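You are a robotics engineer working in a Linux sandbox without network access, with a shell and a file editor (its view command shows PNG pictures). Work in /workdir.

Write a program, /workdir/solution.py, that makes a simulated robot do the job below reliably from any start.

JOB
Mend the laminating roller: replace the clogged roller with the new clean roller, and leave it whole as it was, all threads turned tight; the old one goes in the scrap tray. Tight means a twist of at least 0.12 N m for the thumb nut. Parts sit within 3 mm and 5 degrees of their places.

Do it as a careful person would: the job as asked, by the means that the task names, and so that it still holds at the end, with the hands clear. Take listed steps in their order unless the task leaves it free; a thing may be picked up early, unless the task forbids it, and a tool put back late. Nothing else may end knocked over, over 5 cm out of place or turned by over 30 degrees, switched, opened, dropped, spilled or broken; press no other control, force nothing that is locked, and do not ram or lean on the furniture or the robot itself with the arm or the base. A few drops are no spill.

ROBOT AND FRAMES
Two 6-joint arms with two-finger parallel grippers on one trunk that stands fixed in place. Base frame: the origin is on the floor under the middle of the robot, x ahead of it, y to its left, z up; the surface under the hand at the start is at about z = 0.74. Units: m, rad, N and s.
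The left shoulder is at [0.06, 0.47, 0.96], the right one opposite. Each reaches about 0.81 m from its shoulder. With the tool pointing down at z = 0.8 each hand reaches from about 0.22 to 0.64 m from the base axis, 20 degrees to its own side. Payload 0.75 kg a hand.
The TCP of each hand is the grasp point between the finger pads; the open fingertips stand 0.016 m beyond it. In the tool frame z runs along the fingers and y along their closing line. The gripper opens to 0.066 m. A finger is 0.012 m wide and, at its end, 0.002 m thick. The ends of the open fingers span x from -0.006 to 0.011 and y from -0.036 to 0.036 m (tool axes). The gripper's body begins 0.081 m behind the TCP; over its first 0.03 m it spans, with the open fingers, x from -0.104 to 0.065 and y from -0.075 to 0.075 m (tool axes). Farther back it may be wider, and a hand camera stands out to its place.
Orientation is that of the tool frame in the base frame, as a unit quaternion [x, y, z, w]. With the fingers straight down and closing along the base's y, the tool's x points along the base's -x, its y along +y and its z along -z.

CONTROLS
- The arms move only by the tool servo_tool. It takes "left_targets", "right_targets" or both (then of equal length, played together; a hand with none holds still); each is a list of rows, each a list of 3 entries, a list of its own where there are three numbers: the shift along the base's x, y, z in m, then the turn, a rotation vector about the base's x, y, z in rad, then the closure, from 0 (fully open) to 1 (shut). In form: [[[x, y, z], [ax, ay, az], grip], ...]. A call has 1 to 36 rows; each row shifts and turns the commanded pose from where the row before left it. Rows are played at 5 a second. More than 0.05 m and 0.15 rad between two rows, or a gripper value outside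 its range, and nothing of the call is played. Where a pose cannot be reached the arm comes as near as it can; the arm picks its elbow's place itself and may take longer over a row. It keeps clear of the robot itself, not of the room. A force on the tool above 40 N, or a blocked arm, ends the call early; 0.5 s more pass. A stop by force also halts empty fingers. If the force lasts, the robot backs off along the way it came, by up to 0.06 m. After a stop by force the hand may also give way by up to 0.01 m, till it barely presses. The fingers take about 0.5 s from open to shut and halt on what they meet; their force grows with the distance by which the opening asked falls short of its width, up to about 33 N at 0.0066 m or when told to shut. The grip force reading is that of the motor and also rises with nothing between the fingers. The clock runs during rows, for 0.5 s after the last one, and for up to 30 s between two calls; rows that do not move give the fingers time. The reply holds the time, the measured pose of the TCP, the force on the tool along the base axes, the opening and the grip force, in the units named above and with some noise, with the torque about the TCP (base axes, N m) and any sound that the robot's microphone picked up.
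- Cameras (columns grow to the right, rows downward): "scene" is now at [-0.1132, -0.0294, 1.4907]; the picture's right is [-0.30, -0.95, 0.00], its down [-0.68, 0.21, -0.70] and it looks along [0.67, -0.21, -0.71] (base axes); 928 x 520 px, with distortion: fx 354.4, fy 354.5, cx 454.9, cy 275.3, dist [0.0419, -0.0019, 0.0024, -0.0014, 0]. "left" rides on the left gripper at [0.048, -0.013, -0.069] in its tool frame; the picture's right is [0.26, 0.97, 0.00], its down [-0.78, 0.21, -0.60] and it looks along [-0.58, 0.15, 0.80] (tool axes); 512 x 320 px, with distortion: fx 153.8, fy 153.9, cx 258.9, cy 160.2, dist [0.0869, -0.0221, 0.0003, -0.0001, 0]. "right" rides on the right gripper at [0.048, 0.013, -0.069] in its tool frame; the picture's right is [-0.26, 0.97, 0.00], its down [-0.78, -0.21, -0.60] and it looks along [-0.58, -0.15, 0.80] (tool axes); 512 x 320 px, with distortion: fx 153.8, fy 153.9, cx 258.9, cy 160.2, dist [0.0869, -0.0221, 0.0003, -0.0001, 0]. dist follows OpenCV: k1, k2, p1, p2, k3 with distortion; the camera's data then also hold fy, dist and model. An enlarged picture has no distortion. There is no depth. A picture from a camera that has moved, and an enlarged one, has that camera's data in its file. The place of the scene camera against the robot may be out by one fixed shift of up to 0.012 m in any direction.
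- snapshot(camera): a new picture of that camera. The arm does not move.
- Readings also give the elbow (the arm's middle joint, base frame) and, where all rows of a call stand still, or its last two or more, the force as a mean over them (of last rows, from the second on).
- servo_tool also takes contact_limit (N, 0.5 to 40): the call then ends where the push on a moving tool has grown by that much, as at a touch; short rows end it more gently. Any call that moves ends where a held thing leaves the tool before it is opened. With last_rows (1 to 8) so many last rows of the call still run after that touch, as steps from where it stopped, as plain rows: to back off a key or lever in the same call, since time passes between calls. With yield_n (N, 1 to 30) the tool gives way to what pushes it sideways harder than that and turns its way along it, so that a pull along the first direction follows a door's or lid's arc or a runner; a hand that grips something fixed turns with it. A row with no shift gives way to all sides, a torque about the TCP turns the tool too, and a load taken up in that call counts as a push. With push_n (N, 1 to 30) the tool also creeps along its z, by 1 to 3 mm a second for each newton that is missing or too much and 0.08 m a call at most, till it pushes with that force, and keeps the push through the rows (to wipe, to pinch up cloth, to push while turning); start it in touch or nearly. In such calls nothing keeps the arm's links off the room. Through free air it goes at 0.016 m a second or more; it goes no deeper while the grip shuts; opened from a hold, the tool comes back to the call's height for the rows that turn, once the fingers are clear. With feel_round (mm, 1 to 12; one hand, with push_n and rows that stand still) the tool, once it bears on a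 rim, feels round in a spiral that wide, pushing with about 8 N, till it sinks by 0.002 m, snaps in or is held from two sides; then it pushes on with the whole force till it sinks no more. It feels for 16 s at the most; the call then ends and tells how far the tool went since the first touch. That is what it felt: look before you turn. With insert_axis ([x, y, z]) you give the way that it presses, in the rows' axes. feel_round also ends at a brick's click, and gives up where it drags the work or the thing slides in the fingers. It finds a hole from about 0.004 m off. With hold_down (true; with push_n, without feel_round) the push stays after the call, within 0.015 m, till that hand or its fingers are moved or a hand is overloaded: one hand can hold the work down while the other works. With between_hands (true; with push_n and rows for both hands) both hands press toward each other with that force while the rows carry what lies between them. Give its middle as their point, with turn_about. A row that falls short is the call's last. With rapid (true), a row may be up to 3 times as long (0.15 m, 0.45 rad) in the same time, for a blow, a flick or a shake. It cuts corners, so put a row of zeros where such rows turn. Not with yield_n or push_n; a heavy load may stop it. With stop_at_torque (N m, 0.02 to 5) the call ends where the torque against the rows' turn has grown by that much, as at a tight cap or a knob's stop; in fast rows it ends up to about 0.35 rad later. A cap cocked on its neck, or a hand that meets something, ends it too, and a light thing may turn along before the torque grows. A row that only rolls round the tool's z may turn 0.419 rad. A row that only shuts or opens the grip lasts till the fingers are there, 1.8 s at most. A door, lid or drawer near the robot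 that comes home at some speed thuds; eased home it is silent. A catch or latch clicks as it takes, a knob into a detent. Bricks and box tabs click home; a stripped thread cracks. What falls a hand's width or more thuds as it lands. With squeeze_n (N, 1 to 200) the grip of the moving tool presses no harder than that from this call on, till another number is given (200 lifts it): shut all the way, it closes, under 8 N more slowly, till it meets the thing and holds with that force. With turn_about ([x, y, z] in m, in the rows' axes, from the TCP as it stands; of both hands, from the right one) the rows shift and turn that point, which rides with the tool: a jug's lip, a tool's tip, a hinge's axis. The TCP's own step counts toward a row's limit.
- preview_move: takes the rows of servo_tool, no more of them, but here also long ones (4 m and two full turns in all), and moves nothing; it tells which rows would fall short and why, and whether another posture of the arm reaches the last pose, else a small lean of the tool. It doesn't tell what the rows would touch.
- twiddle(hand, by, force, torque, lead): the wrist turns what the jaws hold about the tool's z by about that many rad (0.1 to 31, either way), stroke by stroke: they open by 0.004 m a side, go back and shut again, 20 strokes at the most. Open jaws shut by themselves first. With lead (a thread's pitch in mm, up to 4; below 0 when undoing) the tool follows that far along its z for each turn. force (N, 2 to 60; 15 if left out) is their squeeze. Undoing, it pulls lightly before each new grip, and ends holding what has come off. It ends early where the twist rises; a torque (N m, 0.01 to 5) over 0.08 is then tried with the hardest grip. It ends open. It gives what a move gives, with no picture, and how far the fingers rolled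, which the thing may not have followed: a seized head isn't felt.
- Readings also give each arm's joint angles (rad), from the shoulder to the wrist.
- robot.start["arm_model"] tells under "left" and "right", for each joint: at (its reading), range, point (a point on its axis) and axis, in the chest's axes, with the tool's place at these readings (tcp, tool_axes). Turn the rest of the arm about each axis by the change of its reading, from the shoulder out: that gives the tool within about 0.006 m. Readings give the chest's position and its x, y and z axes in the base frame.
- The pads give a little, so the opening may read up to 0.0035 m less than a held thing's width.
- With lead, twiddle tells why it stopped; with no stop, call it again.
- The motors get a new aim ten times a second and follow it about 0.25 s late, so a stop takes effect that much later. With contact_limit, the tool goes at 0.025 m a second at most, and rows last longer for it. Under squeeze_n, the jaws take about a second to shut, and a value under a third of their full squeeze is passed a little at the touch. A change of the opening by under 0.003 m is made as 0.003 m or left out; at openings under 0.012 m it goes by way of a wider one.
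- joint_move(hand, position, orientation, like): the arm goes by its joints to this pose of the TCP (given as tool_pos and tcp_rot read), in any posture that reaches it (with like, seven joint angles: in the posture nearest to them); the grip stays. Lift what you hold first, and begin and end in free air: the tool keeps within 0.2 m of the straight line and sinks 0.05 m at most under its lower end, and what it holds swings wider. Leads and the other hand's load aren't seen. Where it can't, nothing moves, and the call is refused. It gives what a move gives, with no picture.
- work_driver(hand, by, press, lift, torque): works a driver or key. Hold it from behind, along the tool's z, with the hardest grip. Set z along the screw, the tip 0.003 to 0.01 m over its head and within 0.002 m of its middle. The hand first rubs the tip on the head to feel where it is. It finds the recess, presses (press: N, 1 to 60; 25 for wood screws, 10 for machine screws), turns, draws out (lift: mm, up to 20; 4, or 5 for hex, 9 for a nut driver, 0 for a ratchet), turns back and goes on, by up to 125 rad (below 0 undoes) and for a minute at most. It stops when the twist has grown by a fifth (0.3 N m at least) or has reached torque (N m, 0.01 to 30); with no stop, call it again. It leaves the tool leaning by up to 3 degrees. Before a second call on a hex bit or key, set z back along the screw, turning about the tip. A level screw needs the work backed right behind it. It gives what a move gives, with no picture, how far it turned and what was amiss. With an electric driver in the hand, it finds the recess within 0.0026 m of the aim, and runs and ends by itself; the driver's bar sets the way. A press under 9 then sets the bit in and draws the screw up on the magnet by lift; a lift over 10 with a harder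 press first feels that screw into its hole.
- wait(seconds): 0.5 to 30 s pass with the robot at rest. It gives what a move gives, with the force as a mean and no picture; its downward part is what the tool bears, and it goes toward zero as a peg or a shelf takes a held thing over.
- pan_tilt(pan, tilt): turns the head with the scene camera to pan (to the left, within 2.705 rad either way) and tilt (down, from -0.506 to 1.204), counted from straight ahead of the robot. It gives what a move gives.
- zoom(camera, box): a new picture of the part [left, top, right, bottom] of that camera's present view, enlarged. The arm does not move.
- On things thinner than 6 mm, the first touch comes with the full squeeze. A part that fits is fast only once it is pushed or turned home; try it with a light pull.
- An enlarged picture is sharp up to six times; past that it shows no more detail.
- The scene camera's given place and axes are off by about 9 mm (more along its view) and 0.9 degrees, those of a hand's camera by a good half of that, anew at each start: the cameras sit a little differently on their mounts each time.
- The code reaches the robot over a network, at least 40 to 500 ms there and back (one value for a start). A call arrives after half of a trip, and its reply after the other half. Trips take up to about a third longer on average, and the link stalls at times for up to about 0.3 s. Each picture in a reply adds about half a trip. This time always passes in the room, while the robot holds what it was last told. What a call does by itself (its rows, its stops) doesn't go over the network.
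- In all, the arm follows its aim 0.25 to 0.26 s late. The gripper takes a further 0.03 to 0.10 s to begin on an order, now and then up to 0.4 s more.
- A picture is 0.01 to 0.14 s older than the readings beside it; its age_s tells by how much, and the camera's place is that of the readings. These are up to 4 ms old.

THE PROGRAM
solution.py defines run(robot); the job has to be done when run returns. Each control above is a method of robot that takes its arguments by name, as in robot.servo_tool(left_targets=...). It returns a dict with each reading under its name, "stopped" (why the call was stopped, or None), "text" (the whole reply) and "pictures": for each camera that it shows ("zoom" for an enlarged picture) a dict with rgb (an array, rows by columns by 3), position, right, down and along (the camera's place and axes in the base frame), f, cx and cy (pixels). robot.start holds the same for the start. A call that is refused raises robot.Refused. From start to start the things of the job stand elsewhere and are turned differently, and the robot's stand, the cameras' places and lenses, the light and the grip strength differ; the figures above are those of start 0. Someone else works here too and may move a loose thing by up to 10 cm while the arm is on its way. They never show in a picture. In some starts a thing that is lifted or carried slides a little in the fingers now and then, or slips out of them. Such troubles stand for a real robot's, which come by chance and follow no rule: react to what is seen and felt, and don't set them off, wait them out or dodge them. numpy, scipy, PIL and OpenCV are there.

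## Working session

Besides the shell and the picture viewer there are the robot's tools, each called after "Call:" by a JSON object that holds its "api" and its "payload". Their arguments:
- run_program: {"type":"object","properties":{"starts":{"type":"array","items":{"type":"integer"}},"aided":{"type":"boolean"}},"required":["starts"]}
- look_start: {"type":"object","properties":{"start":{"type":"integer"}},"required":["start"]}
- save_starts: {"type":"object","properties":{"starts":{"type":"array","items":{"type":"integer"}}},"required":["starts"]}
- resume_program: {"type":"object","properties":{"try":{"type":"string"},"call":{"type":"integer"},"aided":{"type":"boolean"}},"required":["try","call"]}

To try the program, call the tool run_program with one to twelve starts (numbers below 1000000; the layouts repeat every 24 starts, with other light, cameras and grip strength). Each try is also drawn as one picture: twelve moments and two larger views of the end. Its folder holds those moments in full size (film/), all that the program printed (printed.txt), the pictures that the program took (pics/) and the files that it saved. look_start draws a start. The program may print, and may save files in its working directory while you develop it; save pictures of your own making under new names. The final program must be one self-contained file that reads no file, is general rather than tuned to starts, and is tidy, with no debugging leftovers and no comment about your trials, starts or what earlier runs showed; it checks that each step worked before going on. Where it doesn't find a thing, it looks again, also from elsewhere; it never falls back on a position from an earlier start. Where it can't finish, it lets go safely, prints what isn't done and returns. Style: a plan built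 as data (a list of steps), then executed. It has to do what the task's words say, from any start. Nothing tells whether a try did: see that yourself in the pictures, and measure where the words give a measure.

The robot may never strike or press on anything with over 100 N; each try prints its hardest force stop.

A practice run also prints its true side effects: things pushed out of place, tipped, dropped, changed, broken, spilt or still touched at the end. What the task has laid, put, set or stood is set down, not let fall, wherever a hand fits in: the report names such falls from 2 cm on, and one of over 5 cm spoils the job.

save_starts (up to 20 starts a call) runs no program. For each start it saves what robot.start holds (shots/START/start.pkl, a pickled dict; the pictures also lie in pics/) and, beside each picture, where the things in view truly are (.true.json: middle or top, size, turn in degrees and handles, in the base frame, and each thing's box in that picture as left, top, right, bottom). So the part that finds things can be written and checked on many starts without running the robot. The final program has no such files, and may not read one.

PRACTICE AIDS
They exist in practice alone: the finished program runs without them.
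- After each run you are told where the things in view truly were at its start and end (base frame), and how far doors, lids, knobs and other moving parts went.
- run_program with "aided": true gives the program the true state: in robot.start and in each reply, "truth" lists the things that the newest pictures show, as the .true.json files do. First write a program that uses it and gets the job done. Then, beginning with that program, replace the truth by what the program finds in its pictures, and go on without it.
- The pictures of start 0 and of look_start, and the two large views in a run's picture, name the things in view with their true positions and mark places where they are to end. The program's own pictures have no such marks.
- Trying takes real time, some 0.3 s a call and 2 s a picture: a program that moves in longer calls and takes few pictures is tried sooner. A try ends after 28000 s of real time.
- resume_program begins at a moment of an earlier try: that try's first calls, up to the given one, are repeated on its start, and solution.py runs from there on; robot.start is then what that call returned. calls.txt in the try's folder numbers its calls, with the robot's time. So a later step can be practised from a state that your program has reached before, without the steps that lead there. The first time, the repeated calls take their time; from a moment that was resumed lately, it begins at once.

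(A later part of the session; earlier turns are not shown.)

```bash
cd /workdir && ./build.sh clean && md5sum solution.py solution_048.py && wc -l solution.py src/*.py && cat build.sh
```

```text
92444ed274d35a9f7810bf5bd606c52b  solution.py
92444ed274d35a9f7810bf5bd606c52b  solution_048.py
  1958 solution.py
   117 src/debug.py
   155 src/p1_geometry.py
   158 src/p2_view.py
   279 src/p3_eye.py
   220 src/p4_arm.py
   211 src/p5_room.py
   208 src/p6_planner.py
   727 src/p7_job.py
  4033 total
#!/bin/bash
# build.sh [clean] | build.sh RESUME STOP
cd /workdir; cat src/p[1-7]_*.py > solution.py
if [ "$1" != clean ]; then cat src/debug.py >> solution.py; echo "RESUME, STOP = ${1:-None}, ${2:-None}" >> solution.py; fi
python -c "import solution"
```

```bash
cd /workdir && cat src/p6_planner.py
```

```text
# ------------------------------------------------------------------- planning

def lattice(x, y, z):
    """Points all over the faces of a box given in millimetres."""
    axes = [np.linspace(a, b, int((b - a) / 16) + 2) for a, b in (x, y, z)]
    points = grid(*axes)
    return points[np.any((points == points.min(0)) | (points == points.max(0)), 1)] / 1000


def finger_points(closure):
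    sections = [(15, -1, 9, 2), (3, -5, 11, 7), (-10, -9, 15, 13), (-25, -14, 20, 17), (-42, -20, 25, 22),
                (-60, -25, 31, 22)]
    return np.array([[x, side * (33 * (1 - closure) + y), z] for z, back, front, thick in sections
                     for x, y, side in product((back, front), (0, thick), (-1, 1))]) / 1000


FINGER_POINTS = finger_points(OPEN)
BODY_POINTS = np.vstack([lattice((-33, 33), (-76, 76), (-108, -78)), lattice((44, 67), (-24, 24), (-98, -74)),
                         lattice((-112, -60), (-22, 22), (-143, -102)), lattice((-35, 35), (-35, 35), (-235, -108))])
# Wire, handle and vice as boxes, in mm from the axle: along the handle, across it, and their height.
FRAME = [(0, 46, -3, 3, 21), (41, 76, -3, 3, 67), (75, 190, -12, 12, 75), (108, 162, -28, 30, 80),
         (110, 162, -50, 0, 66), (92, 176, -62, 50, 16), (120, 150, -85, 0, 42), (95, 185, -82, -70, 40)]
DECK = Box(np.zeros(3), 0, (0.34, 1.3, 0.095))      # the robot's own, which carries its arms
CLUTTER_TOP = TABLE + 0.07
TRANSIT = 0.93      # the TCP's least height between two places of work

Stance = namedtuple("Stance", "score pos rot part")


def slanted(angle):
    """The direction in the tool frame that is up when the fingers are swung forward by this angle."""
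    return np.array([-np.sin(angle), 0, -np.cos(angle)])


def slant(hold):
    return np.arccos(-hold.axis[2])


def hold_at(axis, depth, x, z):
    """A part with this axis in the tool frame, gripped at this depth under its top by this place on the pads."""
    return Part(np.array([x, 0, z]) + depth * axis, axis)


STANDING_HOLDS = [hold_at(slanted(a), 0.030, 0.002, 0.002) for a in (0.6, 0.45, 0.75, 0.9)]
CRAMPED_HOLDS = [hold_at(slanted(a), 0.016, 0.002, 0.008) for a in (0.1, 0.35, 0.6, 0.85, 1.05)]
LYING_HOLDS = [hold_at(slanted(a), 0.018, 0.002, 0.008) for a in (1.05, 1.2, 0.9)]
LYING_HOLDS += [hold_at(slanted(a), depth, 0.002, 0.011)
                for a, depth in grid([1.2, 1.4, 1.6, 1.8], [0.015, 0.037, 0.06])]
TURNING_HOLD = hold_at(-Z, 0.004, 0.001, 0.008)         # the nut near the wrist's axis
NUT_HOLDS = [hold_at(-Z, 0.004, 0.0028, 0.007)]
NUT_HOLDS += [hold_at(slanted(a * sign), 0.004, 0.0028, 0.008)
              for a, sign in grid([0.3, 0.55, 0.72, 0.88, 1.2, 1.57, 1.9, 2.3], [1, -1])]
UPTURNED_HOLDS = [hold_at(-slanted(a), 0.0007, 0.004 + 0.005 * np.sign(a), 0.015) for a in (0.9, 0.8, -0.7, -0.78)]
UPTURNED_HOLDS += [hold_at(-slanted(a), 0.002, 0.004 + 0.008 * a, 0.015) for a in (0, 0.3, -0.3, 0.55, -0.55)]


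def holds_for(name, part):
    if name == NUT:
        return UPTURNED_HOLDS if part.axis[2] < -0.8 else NUT_HOLDS
    return STANDING_HOLDS + CRAMPED_HOLDS if is_standing(part) else LYING_HOLDS


def alike(hold, other, angle):
    return hold.axis @ other.axis > np.cos(angle) and norm(hold.top - other.top) < 0.004 + 0.04 * angle


def is_standing(part):
    return part.axis[2] > 0.8


def frame(axis, side):
    side = unit(side - (side @ axis) * axis)
    return np.c_[axis, side, np.cross(axis, side)]


def pose_for(hold, part, side):
    """The tool pose in which the held part lies on this one, with the jaws closing along side."""
    rot = frame(part.axis, side) @ frame(hold.axis, Y).T
    return part.top - rot @ hold.top, rot


def way_out(rot):
    """From a grip to the place where the hand waits and looks."""
    return 0.035 * Z - rot[:, 2] * (0.015 + 0.045 * min(norm(rot[:2, 2]), 0.56))


class Space:
    """The solid things on the bench, for keeping the hand clear of them while it handles one part."""

    def __init__(self, room, handled=None, at_axle=False, margin=0.003):
        boxes = [DECK]
        for start, end, right, left, top in FRAME if at_axle else FRAME + [(-13, 13, -13, 13, 120)]:
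            middle = room.axle + turn_z(room.handle) @ [start + end, right + left, 0] / 2000
            boxes.append(Box(middle, room.handle, np.array([end - start, left - right, top]) / 1000))
        if room.tray:
            middle, yaw, size = room.tray
            for wall in ([1, 0, 0], [-1, 0, 0], [0, 1, 0], [0, -1, 0]):
                boxes.append(Box(middle + turn_z(yaw) @ (wall * size / 2), yaw, np.where(wall, 0.004, size)))
        if room.stand:
            boxes += [room.stand, Box(room.stand.middle, 0, (0.008, 0.008, 0.031))]
        for name, part in room.parts.items():
            if name != handled and name not in room.mounted:
                length = KINDS[name].length
                size = (0.025, 0.025, length + 0.004) if is_standing(part) else (max(length, 0.025), 0.025, 0.028)
                boxes.append(Box(below_top(part, length / 2), np.arctan2(part.axis[1], part.axis[0]), size))
        # Whatever stands beyond the bench's left edge is taken to be as tall as a tool chest.
        boxes.append(Box(np.array([room.axle[0] + 0.35, room.left_edge() + 0.34, 0]), 0, (1.0, 0.6, 0.23)))
        self.middles = np.array([box.middle[:2] for box in boxes])
        self.turns = np.array([turn_z(box.yaw)[:2, :2] for box in boxes])
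        self.sizes = np.array([box.size for box in boxes])
        self.leaflet, self.clutter, self.margin = room.leaflet, room.clutter(), margin
        self.hand = np.vstack([finger_points(OPENING[handled]), BODY_POINTS])

    def distances(self, points):
        local = np.abs((points[None, :, :2] - self.middles[:, None]) @ self.turns) - self.sizes[:, None, :2] / 2
        over = points[None, :, 2] - TABLE - self.sizes[:, 2:]
        nearest = np.sqrt((np.maximum(local, 0) ** 2).sum(2) + np.maximum(over, 0) ** 2).min(0)
        cells = np.clip(np.round((points - MAP[0, 0]) / CELL).astype(int), 0, np.array(MAP.shape) - 1)
        nearest = np.minimum(nearest, np.maximum(self.clutter[cells[:, 0], cells[:, 1]], points[:, 2] - CLUTTER_TOP))
        if self.leaflet:
            ahead = (self.leaflet[0] - points) @ self.leaflet[1] + LEAFLET_LEAN * (points[:, 2] - TABLE)
            nearest = np.minimum(nearest, np.maximum(ahead, points[:, 2] - LEAFLET_TOP))
        return nearest

    def clearance(self, pos, rot):
        points = pos + self.hand @ rot.T
        heights = points[:, 2] - TABLE
        heights[:len(FINGER_POINTS)] *= 6       # fingertips have to come close to the bench
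        return min(self.distances(points).min(), heights.min())

    def rate(self, hand, pos, rot, lift=0.0):
        """How good a pose is for gripping or setting down, or None where it will not do."""
        waiting = pos + way_out(rot)
        stretch = max(norm(wrist(hand, p, rot)) for p in (pos, pos + lift * Z))
        q = inverse(hand, pos, rot)
        if stretch > WRIST_REACH - 0.006 or q[1] > 1.215:
            return None
        if abs(q[3]) > 1.7 or not 0.35 < q[4] < 1.95 or abs(q[5]) > 2.7:
            return None
        room = min(self.clearance(p, rot) for p in (pos, waiting, at_height(waiting, TRANSIT)))
        if room < self.margin:
            return None
        return (2 * min(room / 0.025, 1) - 0.6 * q[3] ** 2 - 0.1 * q[5] ** 2
                - 25 * max(stretch - 0.57, 0) - 10 * max(q[1] - 1.16, 0) - 2 * max(0.6 - q[4], 0))

    def stance(self, hand, hold, parts, lift=0.0):
        """The best tool pose that puts the held part on one of these, or None."""
        found = []
        for rank, part in enumerate(parts):
            if abs(part.axis[2]) > 0.99:
                sides = [heading(a) for a in np.arange(32) * np.pi / 16]
            else:
                flat = unit(np.cross(Z, part.axis))
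                sides = [turn(part.axis * a) @ flat * sign for a in (0, 0.15, -0.15, 0.28, -0.28) for sign in (1, -1)]
            for side in sides:
                pos, rot = pose_for(hold, part, side)
                score = self.rate(hand, pos, rot, lift) if rot[2, 2] < 0 else None
                if score is not None:
                    found.append(Stance(score - 0.03 * rank - 3 * abs(side[2]), pos, rot, part))
        return max(found, key=lambda stance: stance.score, default=None)


def ends_of(name, part):
    """The ways in which a part can be taken: a lying roller has two ends that may become its top."""
    if name == NUT or is_standing(part):
        return [part]
    return [part, Part(below_top(part, ROLLER_LENGTH), -part.axis)]


def free_spots(room, name, hand):
    """Places where a part can stand on bare bench, the best for this hand first.

    A roller goes in front of the axle.  The nut goes where it has most room all round, in easy reach.
    """
    spots, gaps = MAP[::2, ::2].reshape(-1, 3), room.gaps()[::2, ::2].ravel()
    clear = Space(room, name).distances(spots)
    free = (gaps > 0.035) & (clear > 0.045)
    for place in room.shunned:
        free &= norm(level(spots - place), axis=1) > 0.04
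    if name == NUT:
        reach = norm(level(spots - SHOULDER[hand]), axis=1)
        cost = 0.1 * np.abs(reach - 0.42) + np.maximum(np.abs(reach - 0.43) - 0.13, 0) - np.minimum(gaps, clear)
    else:
        cost = norm(level(spots - room.axle) - [-0.1, 0.064 * SHOULDER[hand][1], 0], axis=1)
    return [standing(spot, KINDS[name].length) for spot in spots[free][np.argsort(cost[free])]]


def ways_to_rest(name, hold, spots):
    """Lists of poses in which a part may be let go at these spots, the most upright first."""
    yaws = np.arange(12) * np.pi / 6
    if name != NUT:
        return [spots[:60], [moved(spot, 0.008 * Z) for spot in spots[:20]],
                [lying(spot.top, yaw, ROLLER_LENGTH) for spot in spots[:20] for yaw in yaws]]
    some = spots[:40:2] + spots[40::6]
    ways = [[resting_nut(spot.top, np.cos(tilt) * Z + np.sin(tilt) * heading(yaw)) for spot in some for yaw in yaws]
            for tilt in (0.35, np.pi / 4, np.pi / 2, 1.78) if abs(tilt - slant(hold)) < 0.95]
    return [spots] * int(slant(hold) < 0.95) + ways + [[resting_nut(spot.top, -Z) for spot in spots]]


def tray_spots(room, upright):
    """Places in the tray for a roller, standing or lying, the middle first."""
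    middle, yaw, _ = room.tray
    steps = [(0, 0), (0.02, 0), (-0.02, 0), (0, 0.012), (0, -0.012)]
    if upright:
        return [standing(middle + turn_z(yaw) @ [x, y, 0], ROLLER_LENGTH, TRAY_FLOOR) for x, y in steps]
    return [lying(middle, yaw + a, ROLLER_LENGTH, TRAY_FLOOR) for a in (0, np.pi, 0.4, -0.4, np.pi + 0.4, np.pi - 0.4)]
```

```bash
cd /workdir && sed -n 1,420p src/p7_job.py
```

```text
# -------------------------------------------------------------------- the job

STROKE = 2.6            # the wrist turns the nut from this angle on one side to the same on the other
PITCH = 0.001
TIGHT = 0.2             # twist beyond that of the freely running nut, in N m
PARALLAX = 0.0016 * X   # how far, in the tool frame, a roller seems to lie beside a nut that is right over it
TRIES = 15


def side_of(arm):
    return 1 if arm.hand == "left" else -1


class Job:
    def __init__(self, robot):
        self.link = Link(robot)
        self.arms = [Arm(self.link, hand) for hand in SHOULDER]
        self.room = Room()
        self.camera = None                  # the scene camera's whole view
        self.camera_shift = np.zeros(3)     # from its given to its true place
        self.regrips = 0
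        self.twist = 0.0                    # what the nut was last tightened with
        self.nut_arm = self.thread = self.nut_lean = None
        self.roller_arm = self.roller_hold = self.roller_side = self.roller_lean = self.axle_tip = None

    # -- looking

    def face(self, pan):
        self.link("pan_tilt", pan=pan, tilt=0.88)
        picture = self.link("snapshot", camera="scene")["pictures"]["scene"]
        self.camera = self.scene_view(picture, bench_colour(picture["rgb"]))

    def scene_view(self, picture, bench):
        axes = np.array([picture["right"], picture["down"], picture["along"]])
        view = View(picture, picture["position"] + self.camera_shift, axes, bench)
        for arm in self.arms:
            pos, rot = arm.pose()
            elbow = np.array(arm.reading("elbow"))
            joints = [pos - 0.11 * rot[:, 2], pos - 0.21 * rot[:, 2], elbow, SHOULDER[arm.hand]]
            solids = [cylinder(Part(a, unit(a - b)), norm(a - b), 0.045) for a, b in zip(joints, joints[1:])]
            solids += [pos + points @ rot.T for points in (FINGER_POINTS, BODY_POINTS)]
            if arm.load:
                solids.append(cylinder(moved(arm.hold, pos, rot), KINDS[arm.load].length))
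            for solid in solids:
                view.hide(solid, 0.016 * view.scale(pos))
        return view

    def picture(self, aside=0.0):
        """An enlarged view of the bench round the work, or as far as this to its left."""
        focus = np.array([0.45, 0, 0]) if self.room.axle is None else self.room.axle
        corners = focus + [[x, aside + y, z] for x, z in ((-0.21, TABLE), (0.24, 0.83)) for y in (-0.33, 0.33)]
        size = np.array(self.camera.hidden.shape[::-1])
        return self.scene_view(self.link.zoom("scene", self.camera.project(corners), size, 6), self.camera.bench)

    def look(self, aside=0.0):
        carrier = self.carrier()
        return self.room.update(self.picture(aside), carrier and carrier.load)

    def look_from_above(self, arm, place):
        """Look at the bench round a place through a hand's camera."""
        rot = tool(arm.bearing(place), 0.0)
        self.travel(self.use(arm), at_height(place - 0.2 * heading(arm.bearing(place)), 1.02), rot)
        self.calibrate(arm)
        pos, rot = arm.pose()
        view = arm.eye.without_fingers(arm.eye.view(rot.T @ (at_height(place, TABLE) - pos), 0.13))
        view.place, view.axes = pos - arm.offset + rot @ view.place, view.axes @ rot.T
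        return self.room.update(view)

    def find(self, name):
        """Make sure that a loose part's place is known, looking from elsewhere where it is not in view."""
        if name in self.look() or name in self.room.parts:
            return
        for arm in self.arms:
            self.park(arm)
        if any(name in self.look(aside) for aside in (0, -0.3)):
            return
        for arm, step in product(self.arms, ([0.08, 0, 0], [-0.08, 0.12, 0], [0.08, 0.15, 0])):
            if name in self.look_from_above(arm, self.room.axle + np.array(step) * [1, side_of(arm), 0]):
                return
        raise Trouble(f"the {name} is nowhere to be seen")

    def calibrate(self, arm):
        """Set the hand's camera by its fingers, with another background behind them until they show plainly."""
        if arm.eye.trust > 0.82:
            return
        start, rot = arm.pose()
        bearing = arm.bearing(start)
        arm.eye.calibrate()
        for roll in (1.3, 2.4, 0, -1.3, -2.4):
            if arm.eye.trust > 0.9:
                break
            self.travel(arm, at_height(start - 0.08 * heading(bearing), 1.02), tool(bearing) @ turn_z(roll))
            arm.eye.calibrate()
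        if norm(arm.pose()[0] - start) > 0.01:
            self.travel(arm, start, rot)
        if not arm.eye.trust:
            raise Trouble(f"the {arm.hand} camera does not show the fingers plainly")

    def sight(self, arm, looks, guess, doubt, plumb=False, **options):
        """Measure a part with the hand's camera; with plumb it is known to stand upright."""
        pos, rot = arm.pose()
        seen = arm.eye.measure(looks, moved(guess, -rot.T @ pos, rot.T), doubt, **options)
        if seen and plumb:
            arm.plumb(seen.axis)
        return seen and moved(seen, *arm.pose())

    def sight_roller(self, arm, name, guess, doubt):
        if is_standing(guess):
            seen = self.sight(arm, CAREFUL_LOOKS[name], guess, doubt, plumb=True)
            return seen and Part(seen.top, Z)
        swings = np.outer(span(8 * doubt, 0.1), arm.pose()[1][2])
        return self.sight(arm, CAREFUL_LOOKS[name], guess, max(doubt, 0.008), swings=swings)

    def sight_nut(self, arm, guess, doubt):
        """Measure the nut on the bench; while its place is in much doubt, so is the way in which it rests."""
        if doubt > 0.01:
            pos, rot = arm.pose()
            seen = arm.eye.nut_at_rest(rot.T @ (below_top(guess, NUT_HEAD / 2) - pos), rot[2], doubt)
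            return seen and moved(seen, pos, rot)
        seen = self.sight(arm, LOOKS[NUT] if is_standing(guess) else WHOLE_NUT, guess, doubt)
        return seen and moved(guess, below_top(seen, NUT_HEAD / 2) - below_top(guess, NUT_HEAD / 2))

    def regard(self, arm, fine=False):
        """Measure how the carried part lies in the fingers."""
        name = arm.load
        if name == NUT and slant(arm.hold) > 0.25:
            return      # its face does not show well enough
        looks = LOOKS[name] if slant(arm.hold) < 1 else CAREFUL_LOOKS[name]
        hold = (arm.eye.measure(looks, arm.hold, 0.005, fine=fine and name != NUT)
                or arm.eye.measure(CAREFUL_LOOKS[name], arm.hold, 0.015 if name == NUT else 0.025,
                                   swings=grid([0], span(0.75, 0.15), [0])))
        if hold is None and fine:
            raise Trouble(f"the {name} does not show in the fingers")
        arm.hold = hold or arm.hold

    # -- moving about

    def carrier(self):
        return next((arm for arm in self.arms if arm.load), None)

    def use(self, arm):
        for other in self.arms:
            if other is not arm:
                self.park(other)
        return arm

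    def park(self, arm):
        if not arm.parked:
            self.travel(arm, arm.rest, tool(0))
            arm.park()

    def travel(self, arm, pos, rot):
        """Go up, over and down to a pose, as high as the things on the way demand."""
        here, axes = arm.pose()
        if norm(level(pos - here)) > 0.04 or norm(turn_vector(rot @ axes.T)) > 0.4:
            space = Space(self.room)
            for height in (TRANSIT, 0.97, 1.02, 1.08):
                ends = [(at_height(p, max(p[2], height)), r) for p, r in ((here, axes), (pos, rot))]
                way = arm.line(*(arm.as_read(*end) for end in ends))
                if min(space.clearance(p - arm.offset, arm.upright(p) @ r) for p, r in way) > 0.025:
                    break
            if ends[0][0][2] > here[2] + 0.005:
                arm.move(*ends[0])
            arm.move(*ends[1])
        arm.move(pos, rot)

    def lower(self, arm, pos, rot, start):
        """From start above pos, lower the carried part until something bears it; give the height of that."""
        for height in np.arange(start, -0.035, -0.003):
            arm.move(pos + height * Z, rot, learn=False)
            above = arm.pose()[0][2] - pos[2]
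            if above - height > 0.005:
                arm.move(pos + (above - 0.002) * Z, rot, learn=False)
                return above
        raise Trouble(f"nothing bears the {arm.load}")

    def let_go(self, arm):
        arm.jaws(OPENING[arm.load])
        pos, rot = arm.pose()
        arm.move(pos + way_out(rot), rot)

    # -- picking up and setting down

    def grip(self, arm, name, hold, stance):
        """Close the fingers on a part, steering by the hand's camera.

        Give the part as it was last seen, or None where it rests otherwise than the stance has it.
        """
        self.use(arm).jaws(OPENING[name])
        part, side = moved(stance.part, arm.offset), stance.rot[:, 1]
        pos, rot = pose_for(hold, part, side)
        self.travel(arm, pos + way_out(rot), rot)
        self.calibrate(arm)
        for doubt, back in ((0.025, 0.45), (0.008, 0.1), (0.004, 0)):
            part = self.sight_nut(arm, part, doubt) if name == NUT else self.sight_roller(arm, name, part, doubt)
            if part is None:
                if name not in self.room.mounted:
                    self.room.forget(name)
                raise Trouble(f"the {name} is not where it was")
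            if name == NUT and part.axis @ stance.part.axis < 0.96:
                self.room.parts[NUT] = resting_nut(below_top(stance.part, NUT_HEIGHT / 2), part.axis)
                return None
            pos, rot = pose_for(hold, part, side)
            if back:
                arm.move(pos + back * way_out(rot), rot)
        arm.settle(pos, rot, 0.0015)
        arm.jaws(SHUT)
        if not arm.gripping():
            raise Trouble(f"the fingers missed the {name}")
        arm.offset[2] = np.clip(part.top[2] - stance.part.top[2], -0.008, 0.008)
        arm.load, arm.hold = name, hold
        self.room.forget(name)
        return part

    def place(self, arm, goals):
        """Set the carried part down on the best of goals(), which are looked at again from close by."""
        name, waiting = arm.load, None
        for _ in range(4):
            stance = Space(self.room, name).stance(arm.hand, arm.hold, goals())
            if stance is None:
                raise Trouble(f"the {arm.hand} hand cannot set the {name} down there")
            pos, rot = stance.pos + arm.offset, stance.rot
            there = waiting is not None and norm(pos + way_out(rot) - waiting) < 0.035
            waiting = pos + way_out(rot)
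            self.travel(arm, waiting, rot)
            if there:
                break
            self.look()
            self.regard(arm)
        self.room.shunned.append(stance.part.top)       # unless it proves good
        arm.move(pos + 0.02 * Z, rot)
        if self.lower(arm, pos, rot, 0.012) > 0.018:
            raise Trouble(f"the {name} met something on its way down")
        self.room.shunned.pop()
        self.let_go(arm)
        self.room.parts[name] = settled(stance.part) if name == NUT else stance.part

    def free_spots(self, arm, name):
        return free_spots(self.room, name, (self.nut_arm if name == NUT else arm).hand)

    def spots(self, arm, fit=lambda spot: True):
        """A few free and fit places for the arm's load, as upright as it can be set down."""
        space, ways = Space(self.room, arm.load), ways_to_rest(arm.load, arm.hold, self.free_spots(arm, arm.load))
        for wanted, places in product((fit, lambda spot: True), ways):
            usable = (spot for spot in places if space.stance(arm.hand, arm.hold, [spot]) and wanted(spot))
            found = list(islice(usable, 5))
            if found:
                return found
        return []

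    def fetch(self, name, merit):
        """Get a loose part into a grip that merit(arm, hold) rates, by way of the bench if need be."""
        for _ in range(12):
            if not self.carrier():
                self.find(name)
                self.pick(name, merit)
            arm = self.carrier()
            if arm and merit(arm, arm.hold) is not None:
                return arm
            if arm:
                self.set_down_for_better_grip(arm, merit)
        raise Trouble(f"there is no good grip on the {name}")

    def set_down_for_better_grip(self, arm, merit):
        name, space = arm.load, Space(self.room, arm.load)
        good = [(other, hold) for other, hold in product(self.arms, holds_for(name, Part(Z, Z)))
                if merit(other, hold) is not None]

        def helps(spot):
            most = slant(arm.hold) - 0.25
            if name == NUT:
                spot = settled(spot)
                most = min(most, np.arccos(spot.axis[2]) - 0.6)
            grips = good if is_standing(spot) else [
                (other, hold) for other, hold in product(self.arms, holds_for(name, spot)) if slant(hold) < most]
            return any(space.stance(other.hand, hold, [spot]) for other, hold in grips)

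        self.place(arm, lambda: self.spots(arm, helps))
        self.regrips += 1

    def grips_on(self, name, merit, margin):
        """The grips on a loose part that keep this margin to other things, each with its rating."""
        part, space = self.room.parts[name], Space(self.room, name, margin=margin)
        choices = []
        for arm, hold in product(self.arms, holds_for(name, part)):
            stance = space.stance(arm.hand, hold, ends_of(name, part))
            if stance is None:
                continue
            worth = merit(arm, hold)
            if worth is None:
                halfway = space.stance(arm.hand, hold, self.free_spots(arm, name)[:120:8])
                worth = halfway.score - 10 if halfway else -20 - 3 * slant(hold)
            choices.append((stance.score + worth, arm, hold, stance))
        return choices

    def pick(self, name, merit):
        """Take a loose part up in a grip that has merit, or else in the one that leads to such a grip soonest."""
        choices = self.grips_on(name, merit, 0.003) or self.grips_on(name, merit, 0.0001)
        if not choices:
            self.room.forget(name)
            raise Trouble(f"no hand can get at the {name}")
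        _, arm, hold, stance = max(choices, key=lambda choice: choice[0])
        if self.grip(arm, name, hold, stance):
            pos, rot = arm.pose()
            arm.move(pos + 0.05 * Z, rot)
            self.regard(arm)

    # -- work at the axle

    def feel_down(self, arm, pos, depth):
        """Sink in short steps until something stops it, or to this depth under pos; give the place of the touch."""
        lag, step = 0.0, 0.002
        now = touch = arm.pose()[0]
        while now[2] > pos[2] - depth and lag < (0.0055 if arm.reading("ft_force")[2] > 2.5 else 0.01):
            arm.nudge(0.5 * level(pos - now) - step * Z)
            before, now = now, arm.pose()[0]
            lag = max(lag + step - (before[2] - now[2]), 0)
            if before[2] > pos[2] - 0.002:
                touch = now
        return touch

    def sight_axle(self, arm, tip):
        """The axle's tip, from the roller on it that shows past the carried nut."""
        roller = Part(tip + (SEAT + ROLLER_LENGTH - AXLE_TIP) * Z, Z)
        seen = self.sight(arm, SHINY_ROLLER, roller, 0.004, lean=0.02, behind=cylinder(arm.hold, NUT_HEAD))
        if seen is None or norm(seen.top - roller.top) > 0.008:
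            return tip
        return at_height(seen.top - arm.pose()[1] @ PARALLAX, tip[2])

    def hover(self, arm, tip, aside, side):
        """Hold the carried part just over a place by the axle's tip; give the place where the tool would touch."""
        pos, rot = pose_for(arm.hold, Part(tip + aside + KINDS[arm.load].length * Z, Z), side)
        arm.move(pos + 0.005 * Z, rot, step=0.006)
        for _ in range(3):
            arm.settle(pos + 0.005 * Z, rot, 0.0008)
            error = self.sight_axle(arm, tip) - tip if arm.load == NUT else np.zeros(3)
            pos, tip = pos + error, tip + error
            if norm(error) < 0.0008:
                break
        return pos, rot

    def feed(self, arm, tip, side, depth, merit, is_on):
        """Put the carried part's bore over the axle's tip, trying round about it until is_on()."""
        spots = grid(span(0.007, 0.0005), span(0.007, 0.0005), [0])
        chance = 1 / (1 + (spots ** 2).sum(1) / 0.0025 ** 2) ** 3
        catches = norm(spots[:, None] - spots[None], axis=2) < 0.0013
        pos, rot = pose_for(arm.hold, Part(tip + KINDS[arm.load].length * Z, Z), side)
        self.travel(arm, pos + 0.02 * Z, rot)
        for _ in range(20):
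            self.regard(arm, fine=True)
            if merit(arm, arm.hold) is None:
                raise Trouble(f"the {arm.load} has shifted in the fingers")
            aside = spots[np.argmax(catches @ chance)]
            pos, rot = self.hover(arm, tip, aside, side)
            touch = self.feel_down(arm, pos, depth)
            if is_on():
                return
            chance *= 1 - 0.8 * np.exp(-(norm(level(pos - aside + spots - touch), axis=1) / 0.0015) ** 4)
            arm.move(at_height(pos, max(pos[2], touch[2]) + 0.008), rot, step=0.006)
        raise Trouble(f"the {arm.load} does not go on the axle")

    def roller_foot(self):
        arm = self.roller_arm
        return below_top(moved(arm.hold, *arm.pose()), ROLLER_LENGTH)

    def roller_is_on(self):
        """Whether the carried roller's foot has sunk past the axle's tip."""
        if self.roller_foot()[2] > self.axle_tip[2] - 0.005:
            return False
        self.regard(self.roller_arm, fine=True)
        past = self.roller_foot() - self.axle_tip
        return past[2] < -0.0045 and norm(past[:2]) < 0.009

    def slide_roller_down(self):
        """Take the roller down the axle to its seat, stirring it free where it wedges."""
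        arm, seat = self.roller_arm, self.axle_tip[2] + SEAT - AXLE_TIP
        pos, rot = pose_for(arm.hold, Part(self.roller_foot() + ROLLER_LENGTH * Z, Z), self.roller_side)
        stirs = 0
        while (way := self.roller_foot()[2] - seat) > 0.012:
            height = arm.pose()[0][2]
            arm.move(at_height(pos, height - min(way - 0.005, 0.012)), rot, step=0.005, learn=False)
            if arm.pose()[0][2] > height - 0.003:
                stirs += 1
                if stirs > 10:
                    raise Trouble("the clean roller sticks on the axle")
                arm.move(at_height(pos, arm.pose()[0][2] - 0.006), rot, learn=False)
                arm.stir(min(0.003 + 0.002 * stirs, 0.011))
                self.regard(arm)
        self.lower(arm, at_height(pos, arm.pose()[0][2] - way), rot, 0.006)

    def nut_is_fast(self):
        """Pull lightly at the gripped nut.  True if its thread holds it; else it has been lifted clear."""
        arm = self.nut_arm
        start = arm.pose()[0][2]
        for pulls, rise in ((1, 0.005), (2, 0.011)):
            arm.push(0.014 * Z)
            if arm.pose()[0][2] < start + rise and arm.reading("ft_force")[2] < -7:
                arm.push((0.0008 - 0.014 * pulls) * Z)
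                return True
        return False

    def nut_catches(self):
        """Give the carried nut one stroke and try whether it has caught its thread."""
        arm = self.nut_arm
        arm.roll(2 * STROKE, advance=PITCH)
        arm.push(0.004 * Z)
        if self.nut_is_fast():
            return True
        arm.roll(-2 * STROKE)
        return False

    def nut_pose(self, nut, end):
        """The tool pose that grips the nut at one end of the wrist's stroke."""
        side = (tool(self.nut_arm.bearing(self.room.axle)) @ turn_z(end * STROKE))[:, 1]
        return pose_for(TURNING_HOLD, Part(nut.top, Z), side)

    def reach_nut(self):
        """Bring the open fingers round the nut on the axle."""
        arm = self.use(self.nut_arm)
        arm.lean = self.nut_lean
```

```bash
cd /workdir && sed -n 420,730p src/p7_job.py
```

```text
        arm.lean = self.nut_lean
        arm.jaws(OPEN)
        pos, rot = self.nut_pose(self.thread, -1)
        if norm(arm.pose()[0] - pos) > 0.015:
            self.travel(arm, pos + 0.03 * Z, rot)
        nut = self.sight(arm, LOOKS[NUT], moved(self.thread, 0.003 * Z), 0.008)
        if nut is None:
            self.room.forget(NUT)
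            raise Trouble("the nut does not show on the axle")
        arm.move(*self.nut_pose(nut, -1))
        return nut

    def regrip_nut(self, nut, end):
        """Swing the open fingers to one end of the stroke and shut them on the nut; give the nut as seen."""
        arm = self.nut_arm
        arm.jaws(AJAR)
        arm.roll(inverse(arm.hand, *arm.as_read(*self.nut_pose(nut, end)))[5] - arm.joints()[5])
        nut = self.sight(arm, LOOKS[NUT], Part(nut.top, Z), 0.005, lean=0.02) or nut
        arm.settle(*self.nut_pose(nut, end))
        arm.jaws(SHUT)
        if not arm.gripping():
            raise Trouble("the fingers missed the nut")
        return nut

    def unscrew(self, nut):
        """Undo the nut stroke by stroke, until a light pull lifts it off."""
        arm = self.nut_arm
        for _ in range(14):
            nut = self.regrip_nut(nut, 1)
            arm.roll(-2 * STROKE)
            pos, rot = arm.pose()
            if not self.nut_is_fast():
                arm.load, arm.hold = NUT, TURNING_HOLD
                self.room.forget(NUT)
                arm.move(pos + 0.04 * Z, rot)
                self.regard(arm)
                return
        raise Trouble("the nut does not come off")

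    def drive_nut(self, gap, running):
        """One stroke of screwing on, slower as the twist rises.  True once the nut is tight."""
        arm, turned, pressed = self.nut_arm, 0.0, 0.0
        quick = 1.3 if gap > 0.0025 else 0.26
        step = quick if gap > 0.0025 else 0.07
        while turned + step < 2 * STROKE + 0.01:
            arm.roll(step, advance=step * PITCH / (2 * np.pi))
            turned += step
            twist = arm.reading("moment")[2]
            extra = twist - np.median(running)
            pressed = pressed + step if extra > 0.14 and step < quick else 0.0
            if extra > TIGHT or pressed > 0.5:
                self.twist = extra
                return True
            if extra < 0.06:
                running.append(twist)
            step = min(2 * step, quick) if extra < 0.06 else 0.05
        return False

    # -- the steps of the plan

    def survey(self):
        for arm in self.arms:
            arm.park()
            arm.closure = OPEN
            arm.play([arm.aim] * 2, squeeze_n=200)
            arm.parked = True
        for pan in (0.0, -0.4, 0.4):
            try:
                self.face(pan)
                self.look()
            except Trouble:
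                continue
            if self.room.tray:
                return
        raise Trouble("the laminating roller and the scrap tray are not both in view")

    def sight_seated_nut(self, arm, guess, doubt):
        """Measure the nut, and learn how the hand leans from the upright roller under it."""
        nut = self.sight(arm, LOOKS[NUT], guess, doubt)
        if nut is None:
            raise Trouble("the hand's camera does not show the nut")
        whole = self.sight(arm, NUT_ON_ROLLER, nut, 0.002, swings=grid(span(0.06, 0.03), span(0.06, 0.03), [0]))
        if whole and norm(whole.top - nut.top) < 0.003:
            pos, rot = arm.pose()
            arm.plumb(rot.T @ whole.axis)
            nut = moved(moved(whole, -rot.T @ pos, rot.T), *arm.pose())
        return Part(nut.top, Z)

    def measure_thread(self):
        arm = self.nut_arm = min(self.arms, key=lambda arm: norm(SHOULDER[arm.hand] - self.room.axle))
        nut = self.room.seat(NUT)
        pos, rot = self.nut_pose(nut, 0)
        self.travel(arm, pos + 0.05 * Z, rot)
        self.calibrate(arm)
        for doubt, above in ((0.04, 0.03), (0.008, 0.006), (0.004, 0)):
            nut = self.sight_seated_nut(arm, nut, doubt)
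            if above:
                pos, rot = self.nut_pose(nut, -1)
                arm.move(pos + above * Z, rot)
        self.thread, self.nut_lean = nut, arm.lean
        arm.offset = (nut.top[2] - NUT_TOP) * Z
        error = level(nut.top - self.room.axle)
        self.camera_shift += error
        self.camera.place = self.camera.place + error
        self.room.shift(error)

    def take_nut_off(self):
        if NUT in self.room.mounted:
            self.unscrew(self.reach_nut())
        if self.nut_arm.load:
            self.look()
            self.place(self.nut_arm, lambda: self.spots(self.nut_arm))

    def tray_merit(self, arm, hold):
        stance = Space(self.room, OLD).stance(arm.hand, hold, self.tray_goals(hold))
        return stance and stance.score

    def tray_goals(self, hold):
        return tray_spots(self.room, upright=0 < -hold.axis[0] < 0.8)

    def pull_old_roller_off(self):
        """Pull the roller off with a grip that also suits the clean one, noting where it leaves the axle."""
        if OLD not in self.room.mounted:
            return
        self.look()
        choices = []
        for arm, hold in product(self.arms, STANDING_HOLDS):
            stance = Space(self.room, at_axle=True).stance(arm.hand, hold, [self.room.seat(OLD)], lift=0.1)
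            if stance:
                clean = self.room.parts.get(NEW)
                pick = clean and is_standing(clean) and Space(self.room, NEW).stance(arm.hand, hold, [clean])
                drop = self.tray_merit(arm, hold)
                later = (pick.score if pick else -3) + (-3 if drop is None else drop)
                choices.append((stance.score + 0.5 * later - abs(hold.axis[0] + 0.53), arm, hold, stance))
        if not choices:
            raise Trouble("no hand can get at the clogged roller")
        _, arm, hold, stance = max(choices, key=lambda choice: choice[0])
        seated = self.grip(arm, OLD, hold, stance)
        arm.offset = seated.top - stance.part.top
        self.regard(arm, fine=True)
        if norm(np.cross(arm.hold.top - hold.top + 0.03 * (hold.axis - arm.hold.axis), hold.axis)) > 0.0035:
            arm.eye.trust = min(arm.eye.trust, 0.75)
            self.leave_on_axle(arm, "the clogged roller is not in the middle of the fingers")
        arm.plumb(arm.hold.axis)
        pos, rot = arm.pose()
        tip_height = moved(arm.hold, pos, rot).top[2] + AXLE_TIP - SEAT - ROLLER_LENGTH
        self.roller_arm, self.roller_hold, self.roller_side, self.roller_lean = arm, hold, rot[:, 1], arm.lean
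        self.axle_tip = at_height(seated.top, tip_height)
        for rise in (0.025, 0.05, 0.072, 0.09, 0.11):
            arm.move(pos + rise * Z, rot, step=0.006, learn=False)
            if arm.pose()[0][2] < pos[2] + rise - 0.014:
                arm.move(pos + 0.004 * Z, rot, step=0.006, learn=False)
                self.leave_on_axle(arm, "the clogged roller sticks on the axle")
            if rise == 0.072:
                self.regard(arm, fine=True)
                self.axle_tip = at_height(below_top(moved(arm.hold, *arm.pose()), ROLLER_LENGTH), tip_height)

    def leave_on_axle(self, arm, reason):
        self.room.mount(arm.load)
        arm.jaws(OPEN)
        raise Trouble(reason)

    def old_roller_in_tray(self):
        part = self.room.parts.get(OLD)
        return part is not None and self.room.in_tray(below_top(part, ROLLER_LENGTH / 2))

    def scrap_old_roller(self):
        if not self.carrier():
            self.find(OLD)
        if not self.old_roller_in_tray():
            arm = self.fetch(OLD, self.tray_merit)
            self.place(arm, lambda: self.tray_goals(arm.hold))
            self.look()
        if not self.old_roller_in_tray():
            raise Trouble("the clogged roller is not in the tray")

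    def roller_merit(self, arm, hold):
        return 0 if arm is self.roller_arm and alike(hold, self.roller_hold, 0.14) else None

    def nut_merit(self, arm, hold):
        """The nut has to sit square and deep in the fingers; each new grip makes the hand a little less choosy."""
        deep = norm(hold.top - TURNING_HOLD.top) < min(0.005 + 0.0002 * self.regrips, 0.008)
        return 0 if arm is self.nut_arm and slant(hold) < 0.2 and deep else None

    def put_clean_roller_on(self):
        arm = self.roller_arm
        seat = Part(self.axle_tip + (SEAT + ROLLER_LENGTH - AXLE_TIP) * Z, Z)
        if NEW not in self.room.mounted:
            self.fetch(NEW, self.roller_merit)
            arm.lean = self.roller_lean
            self.feed(arm, self.axle_tip, self.roller_side, 0.006, self.roller_merit, self.roller_is_on)
            self.slide_roller_down()
            self.room.mount(NEW)
            self.let_go(arm)
        self.use(arm).lean = self.roller_lean
        pos, rot = pose_for(self.roller_hold, seat, self.roller_side)
        self.travel(arm, pos + way_out(rot), rot)
        seen = self.sight(arm, SHINY_ROLLER, seat, 0.01)
        if seen is None or norm(seen.top - seat.top) > 0.01:
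            self.room.forget(NEW)
            raise Trouble("the clean roller does not show on its seat")

    def screw_nut_on(self):
        arm = self.nut_arm
        if NUT in self.room.mounted:
            nut = self.reach_nut()
        else:
            self.fetch(NUT, self.nut_merit)
            arm.lean = self.nut_lean
            tip = self.thread.top + (AXLE_TIP - NUT_TOP) * Z
            self.feed(arm, tip, self.nut_pose(self.thread, -1)[1][:, 1], 0.011, self.nut_merit, self.nut_catches)
            nut = moved(arm.hold, *arm.pose())
            self.room.mount(NUT)
        running, was_tight = [0.07], False
        for stroke in range(18):
            nut = self.regrip_nut(nut, -1)
            gap = nut.top[2] - self.thread.top[2]
            tight = self.drive_nut(0 if was_tight else gap, running)
            if tight and was_tight and (gap < 0.0035 or stroke > 6):    # it is down, or has run the thread's length
                self.let_go(arm)
                return
            if (tight and was_tight) or (stroke > 9 and gap > 0.0035):
                break
            was_tight = tight
        self.unscrew(nut)
        raise Trouble("the nut did not run down its thread")

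    def clear_and_check(self):
        for arm in self.arms:
            self.park(arm)
        self.look()
        if not self.old_roller_in_tray():
            self.scrap_old_roller()
            for arm in self.arms:
                self.park(arm)

    # -- when a step fails

    def recover(self):
        """Let go of what is not being carried, withdraw, and see whether a part that was lost is on the axle."""
        for arm in self.arms:
            if arm.load and arm.gripping():
                pos, rot = arm.pose()
                arm.move(at_height(pos, max(pos[2], TRANSIT)), rot, step=0.008)
                self.regard(arm)
            elif not arm.parked and self.room.axle is not None:
                self.let_go(arm)
                self.park(arm)
        lost = set(KINDS) - set(self.room.parts)
        if lost and self.room.axle is not None and not self.carrier():
            self.room.view = self.picture()
            for name in filter(self.room.on_axle, lost):
                self.room.mount(name)

    def retreat(self):
        """Take the arms out of the way by their joints, where they do not follow a line."""
        for arm in self.arms:
            if not arm.load:
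                arm.jaws(OPEN)
            arm.park()

    def give_up(self):
        arm = self.carrier()
        if arm:
            self.place(arm, lambda: self.spots(arm))
        self.recover()


PLAN = [
    ("look over the bench", Job.survey),
    ("measure the nut on the axle", Job.measure_thread),
    ("unscrew the thumb nut and lay it aside", Job.take_nut_off),
    ("pull the clogged roller off the axle", Job.pull_old_roller_off),
    ("set the clogged roller down in the scrap tray", Job.scrap_old_roller),
    ("slide the clean roller on the axle", Job.put_clean_roller_on),
    ("screw the thumb nut on and tighten it", Job.screw_nut_on),
    ("clear the hands and check the work", Job.clear_and_check),
]


def attempt(action, job):
    """Carry out an action; True if it worked."""
    try:
        action(job)
        return True
    except Exception as trouble:
        print(f"Trouble: {trouble}.")
        return False


def carry_out(action, job):
    for _ in range(TRIES):
        if attempt(action, job):
            return True
        for remedy in (Job.recover, Job.recover, Job.retreat):
            if attempt(remedy, job):
                break
    return False


def run(robot):
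    job = Job(robot)
    for index, (_, action) in enumerate(PLAN):
        if not carry_out(action, job):
            carry_out(Job.give_up, job)
            print("Not done: " + "; ".join(title for title, _ in PLAN[index:]) + ".")
            return
    print(f"Done: the clean roller is on, its nut tightened with {job.twist:.2f} N m; the old one is in the tray.")
```

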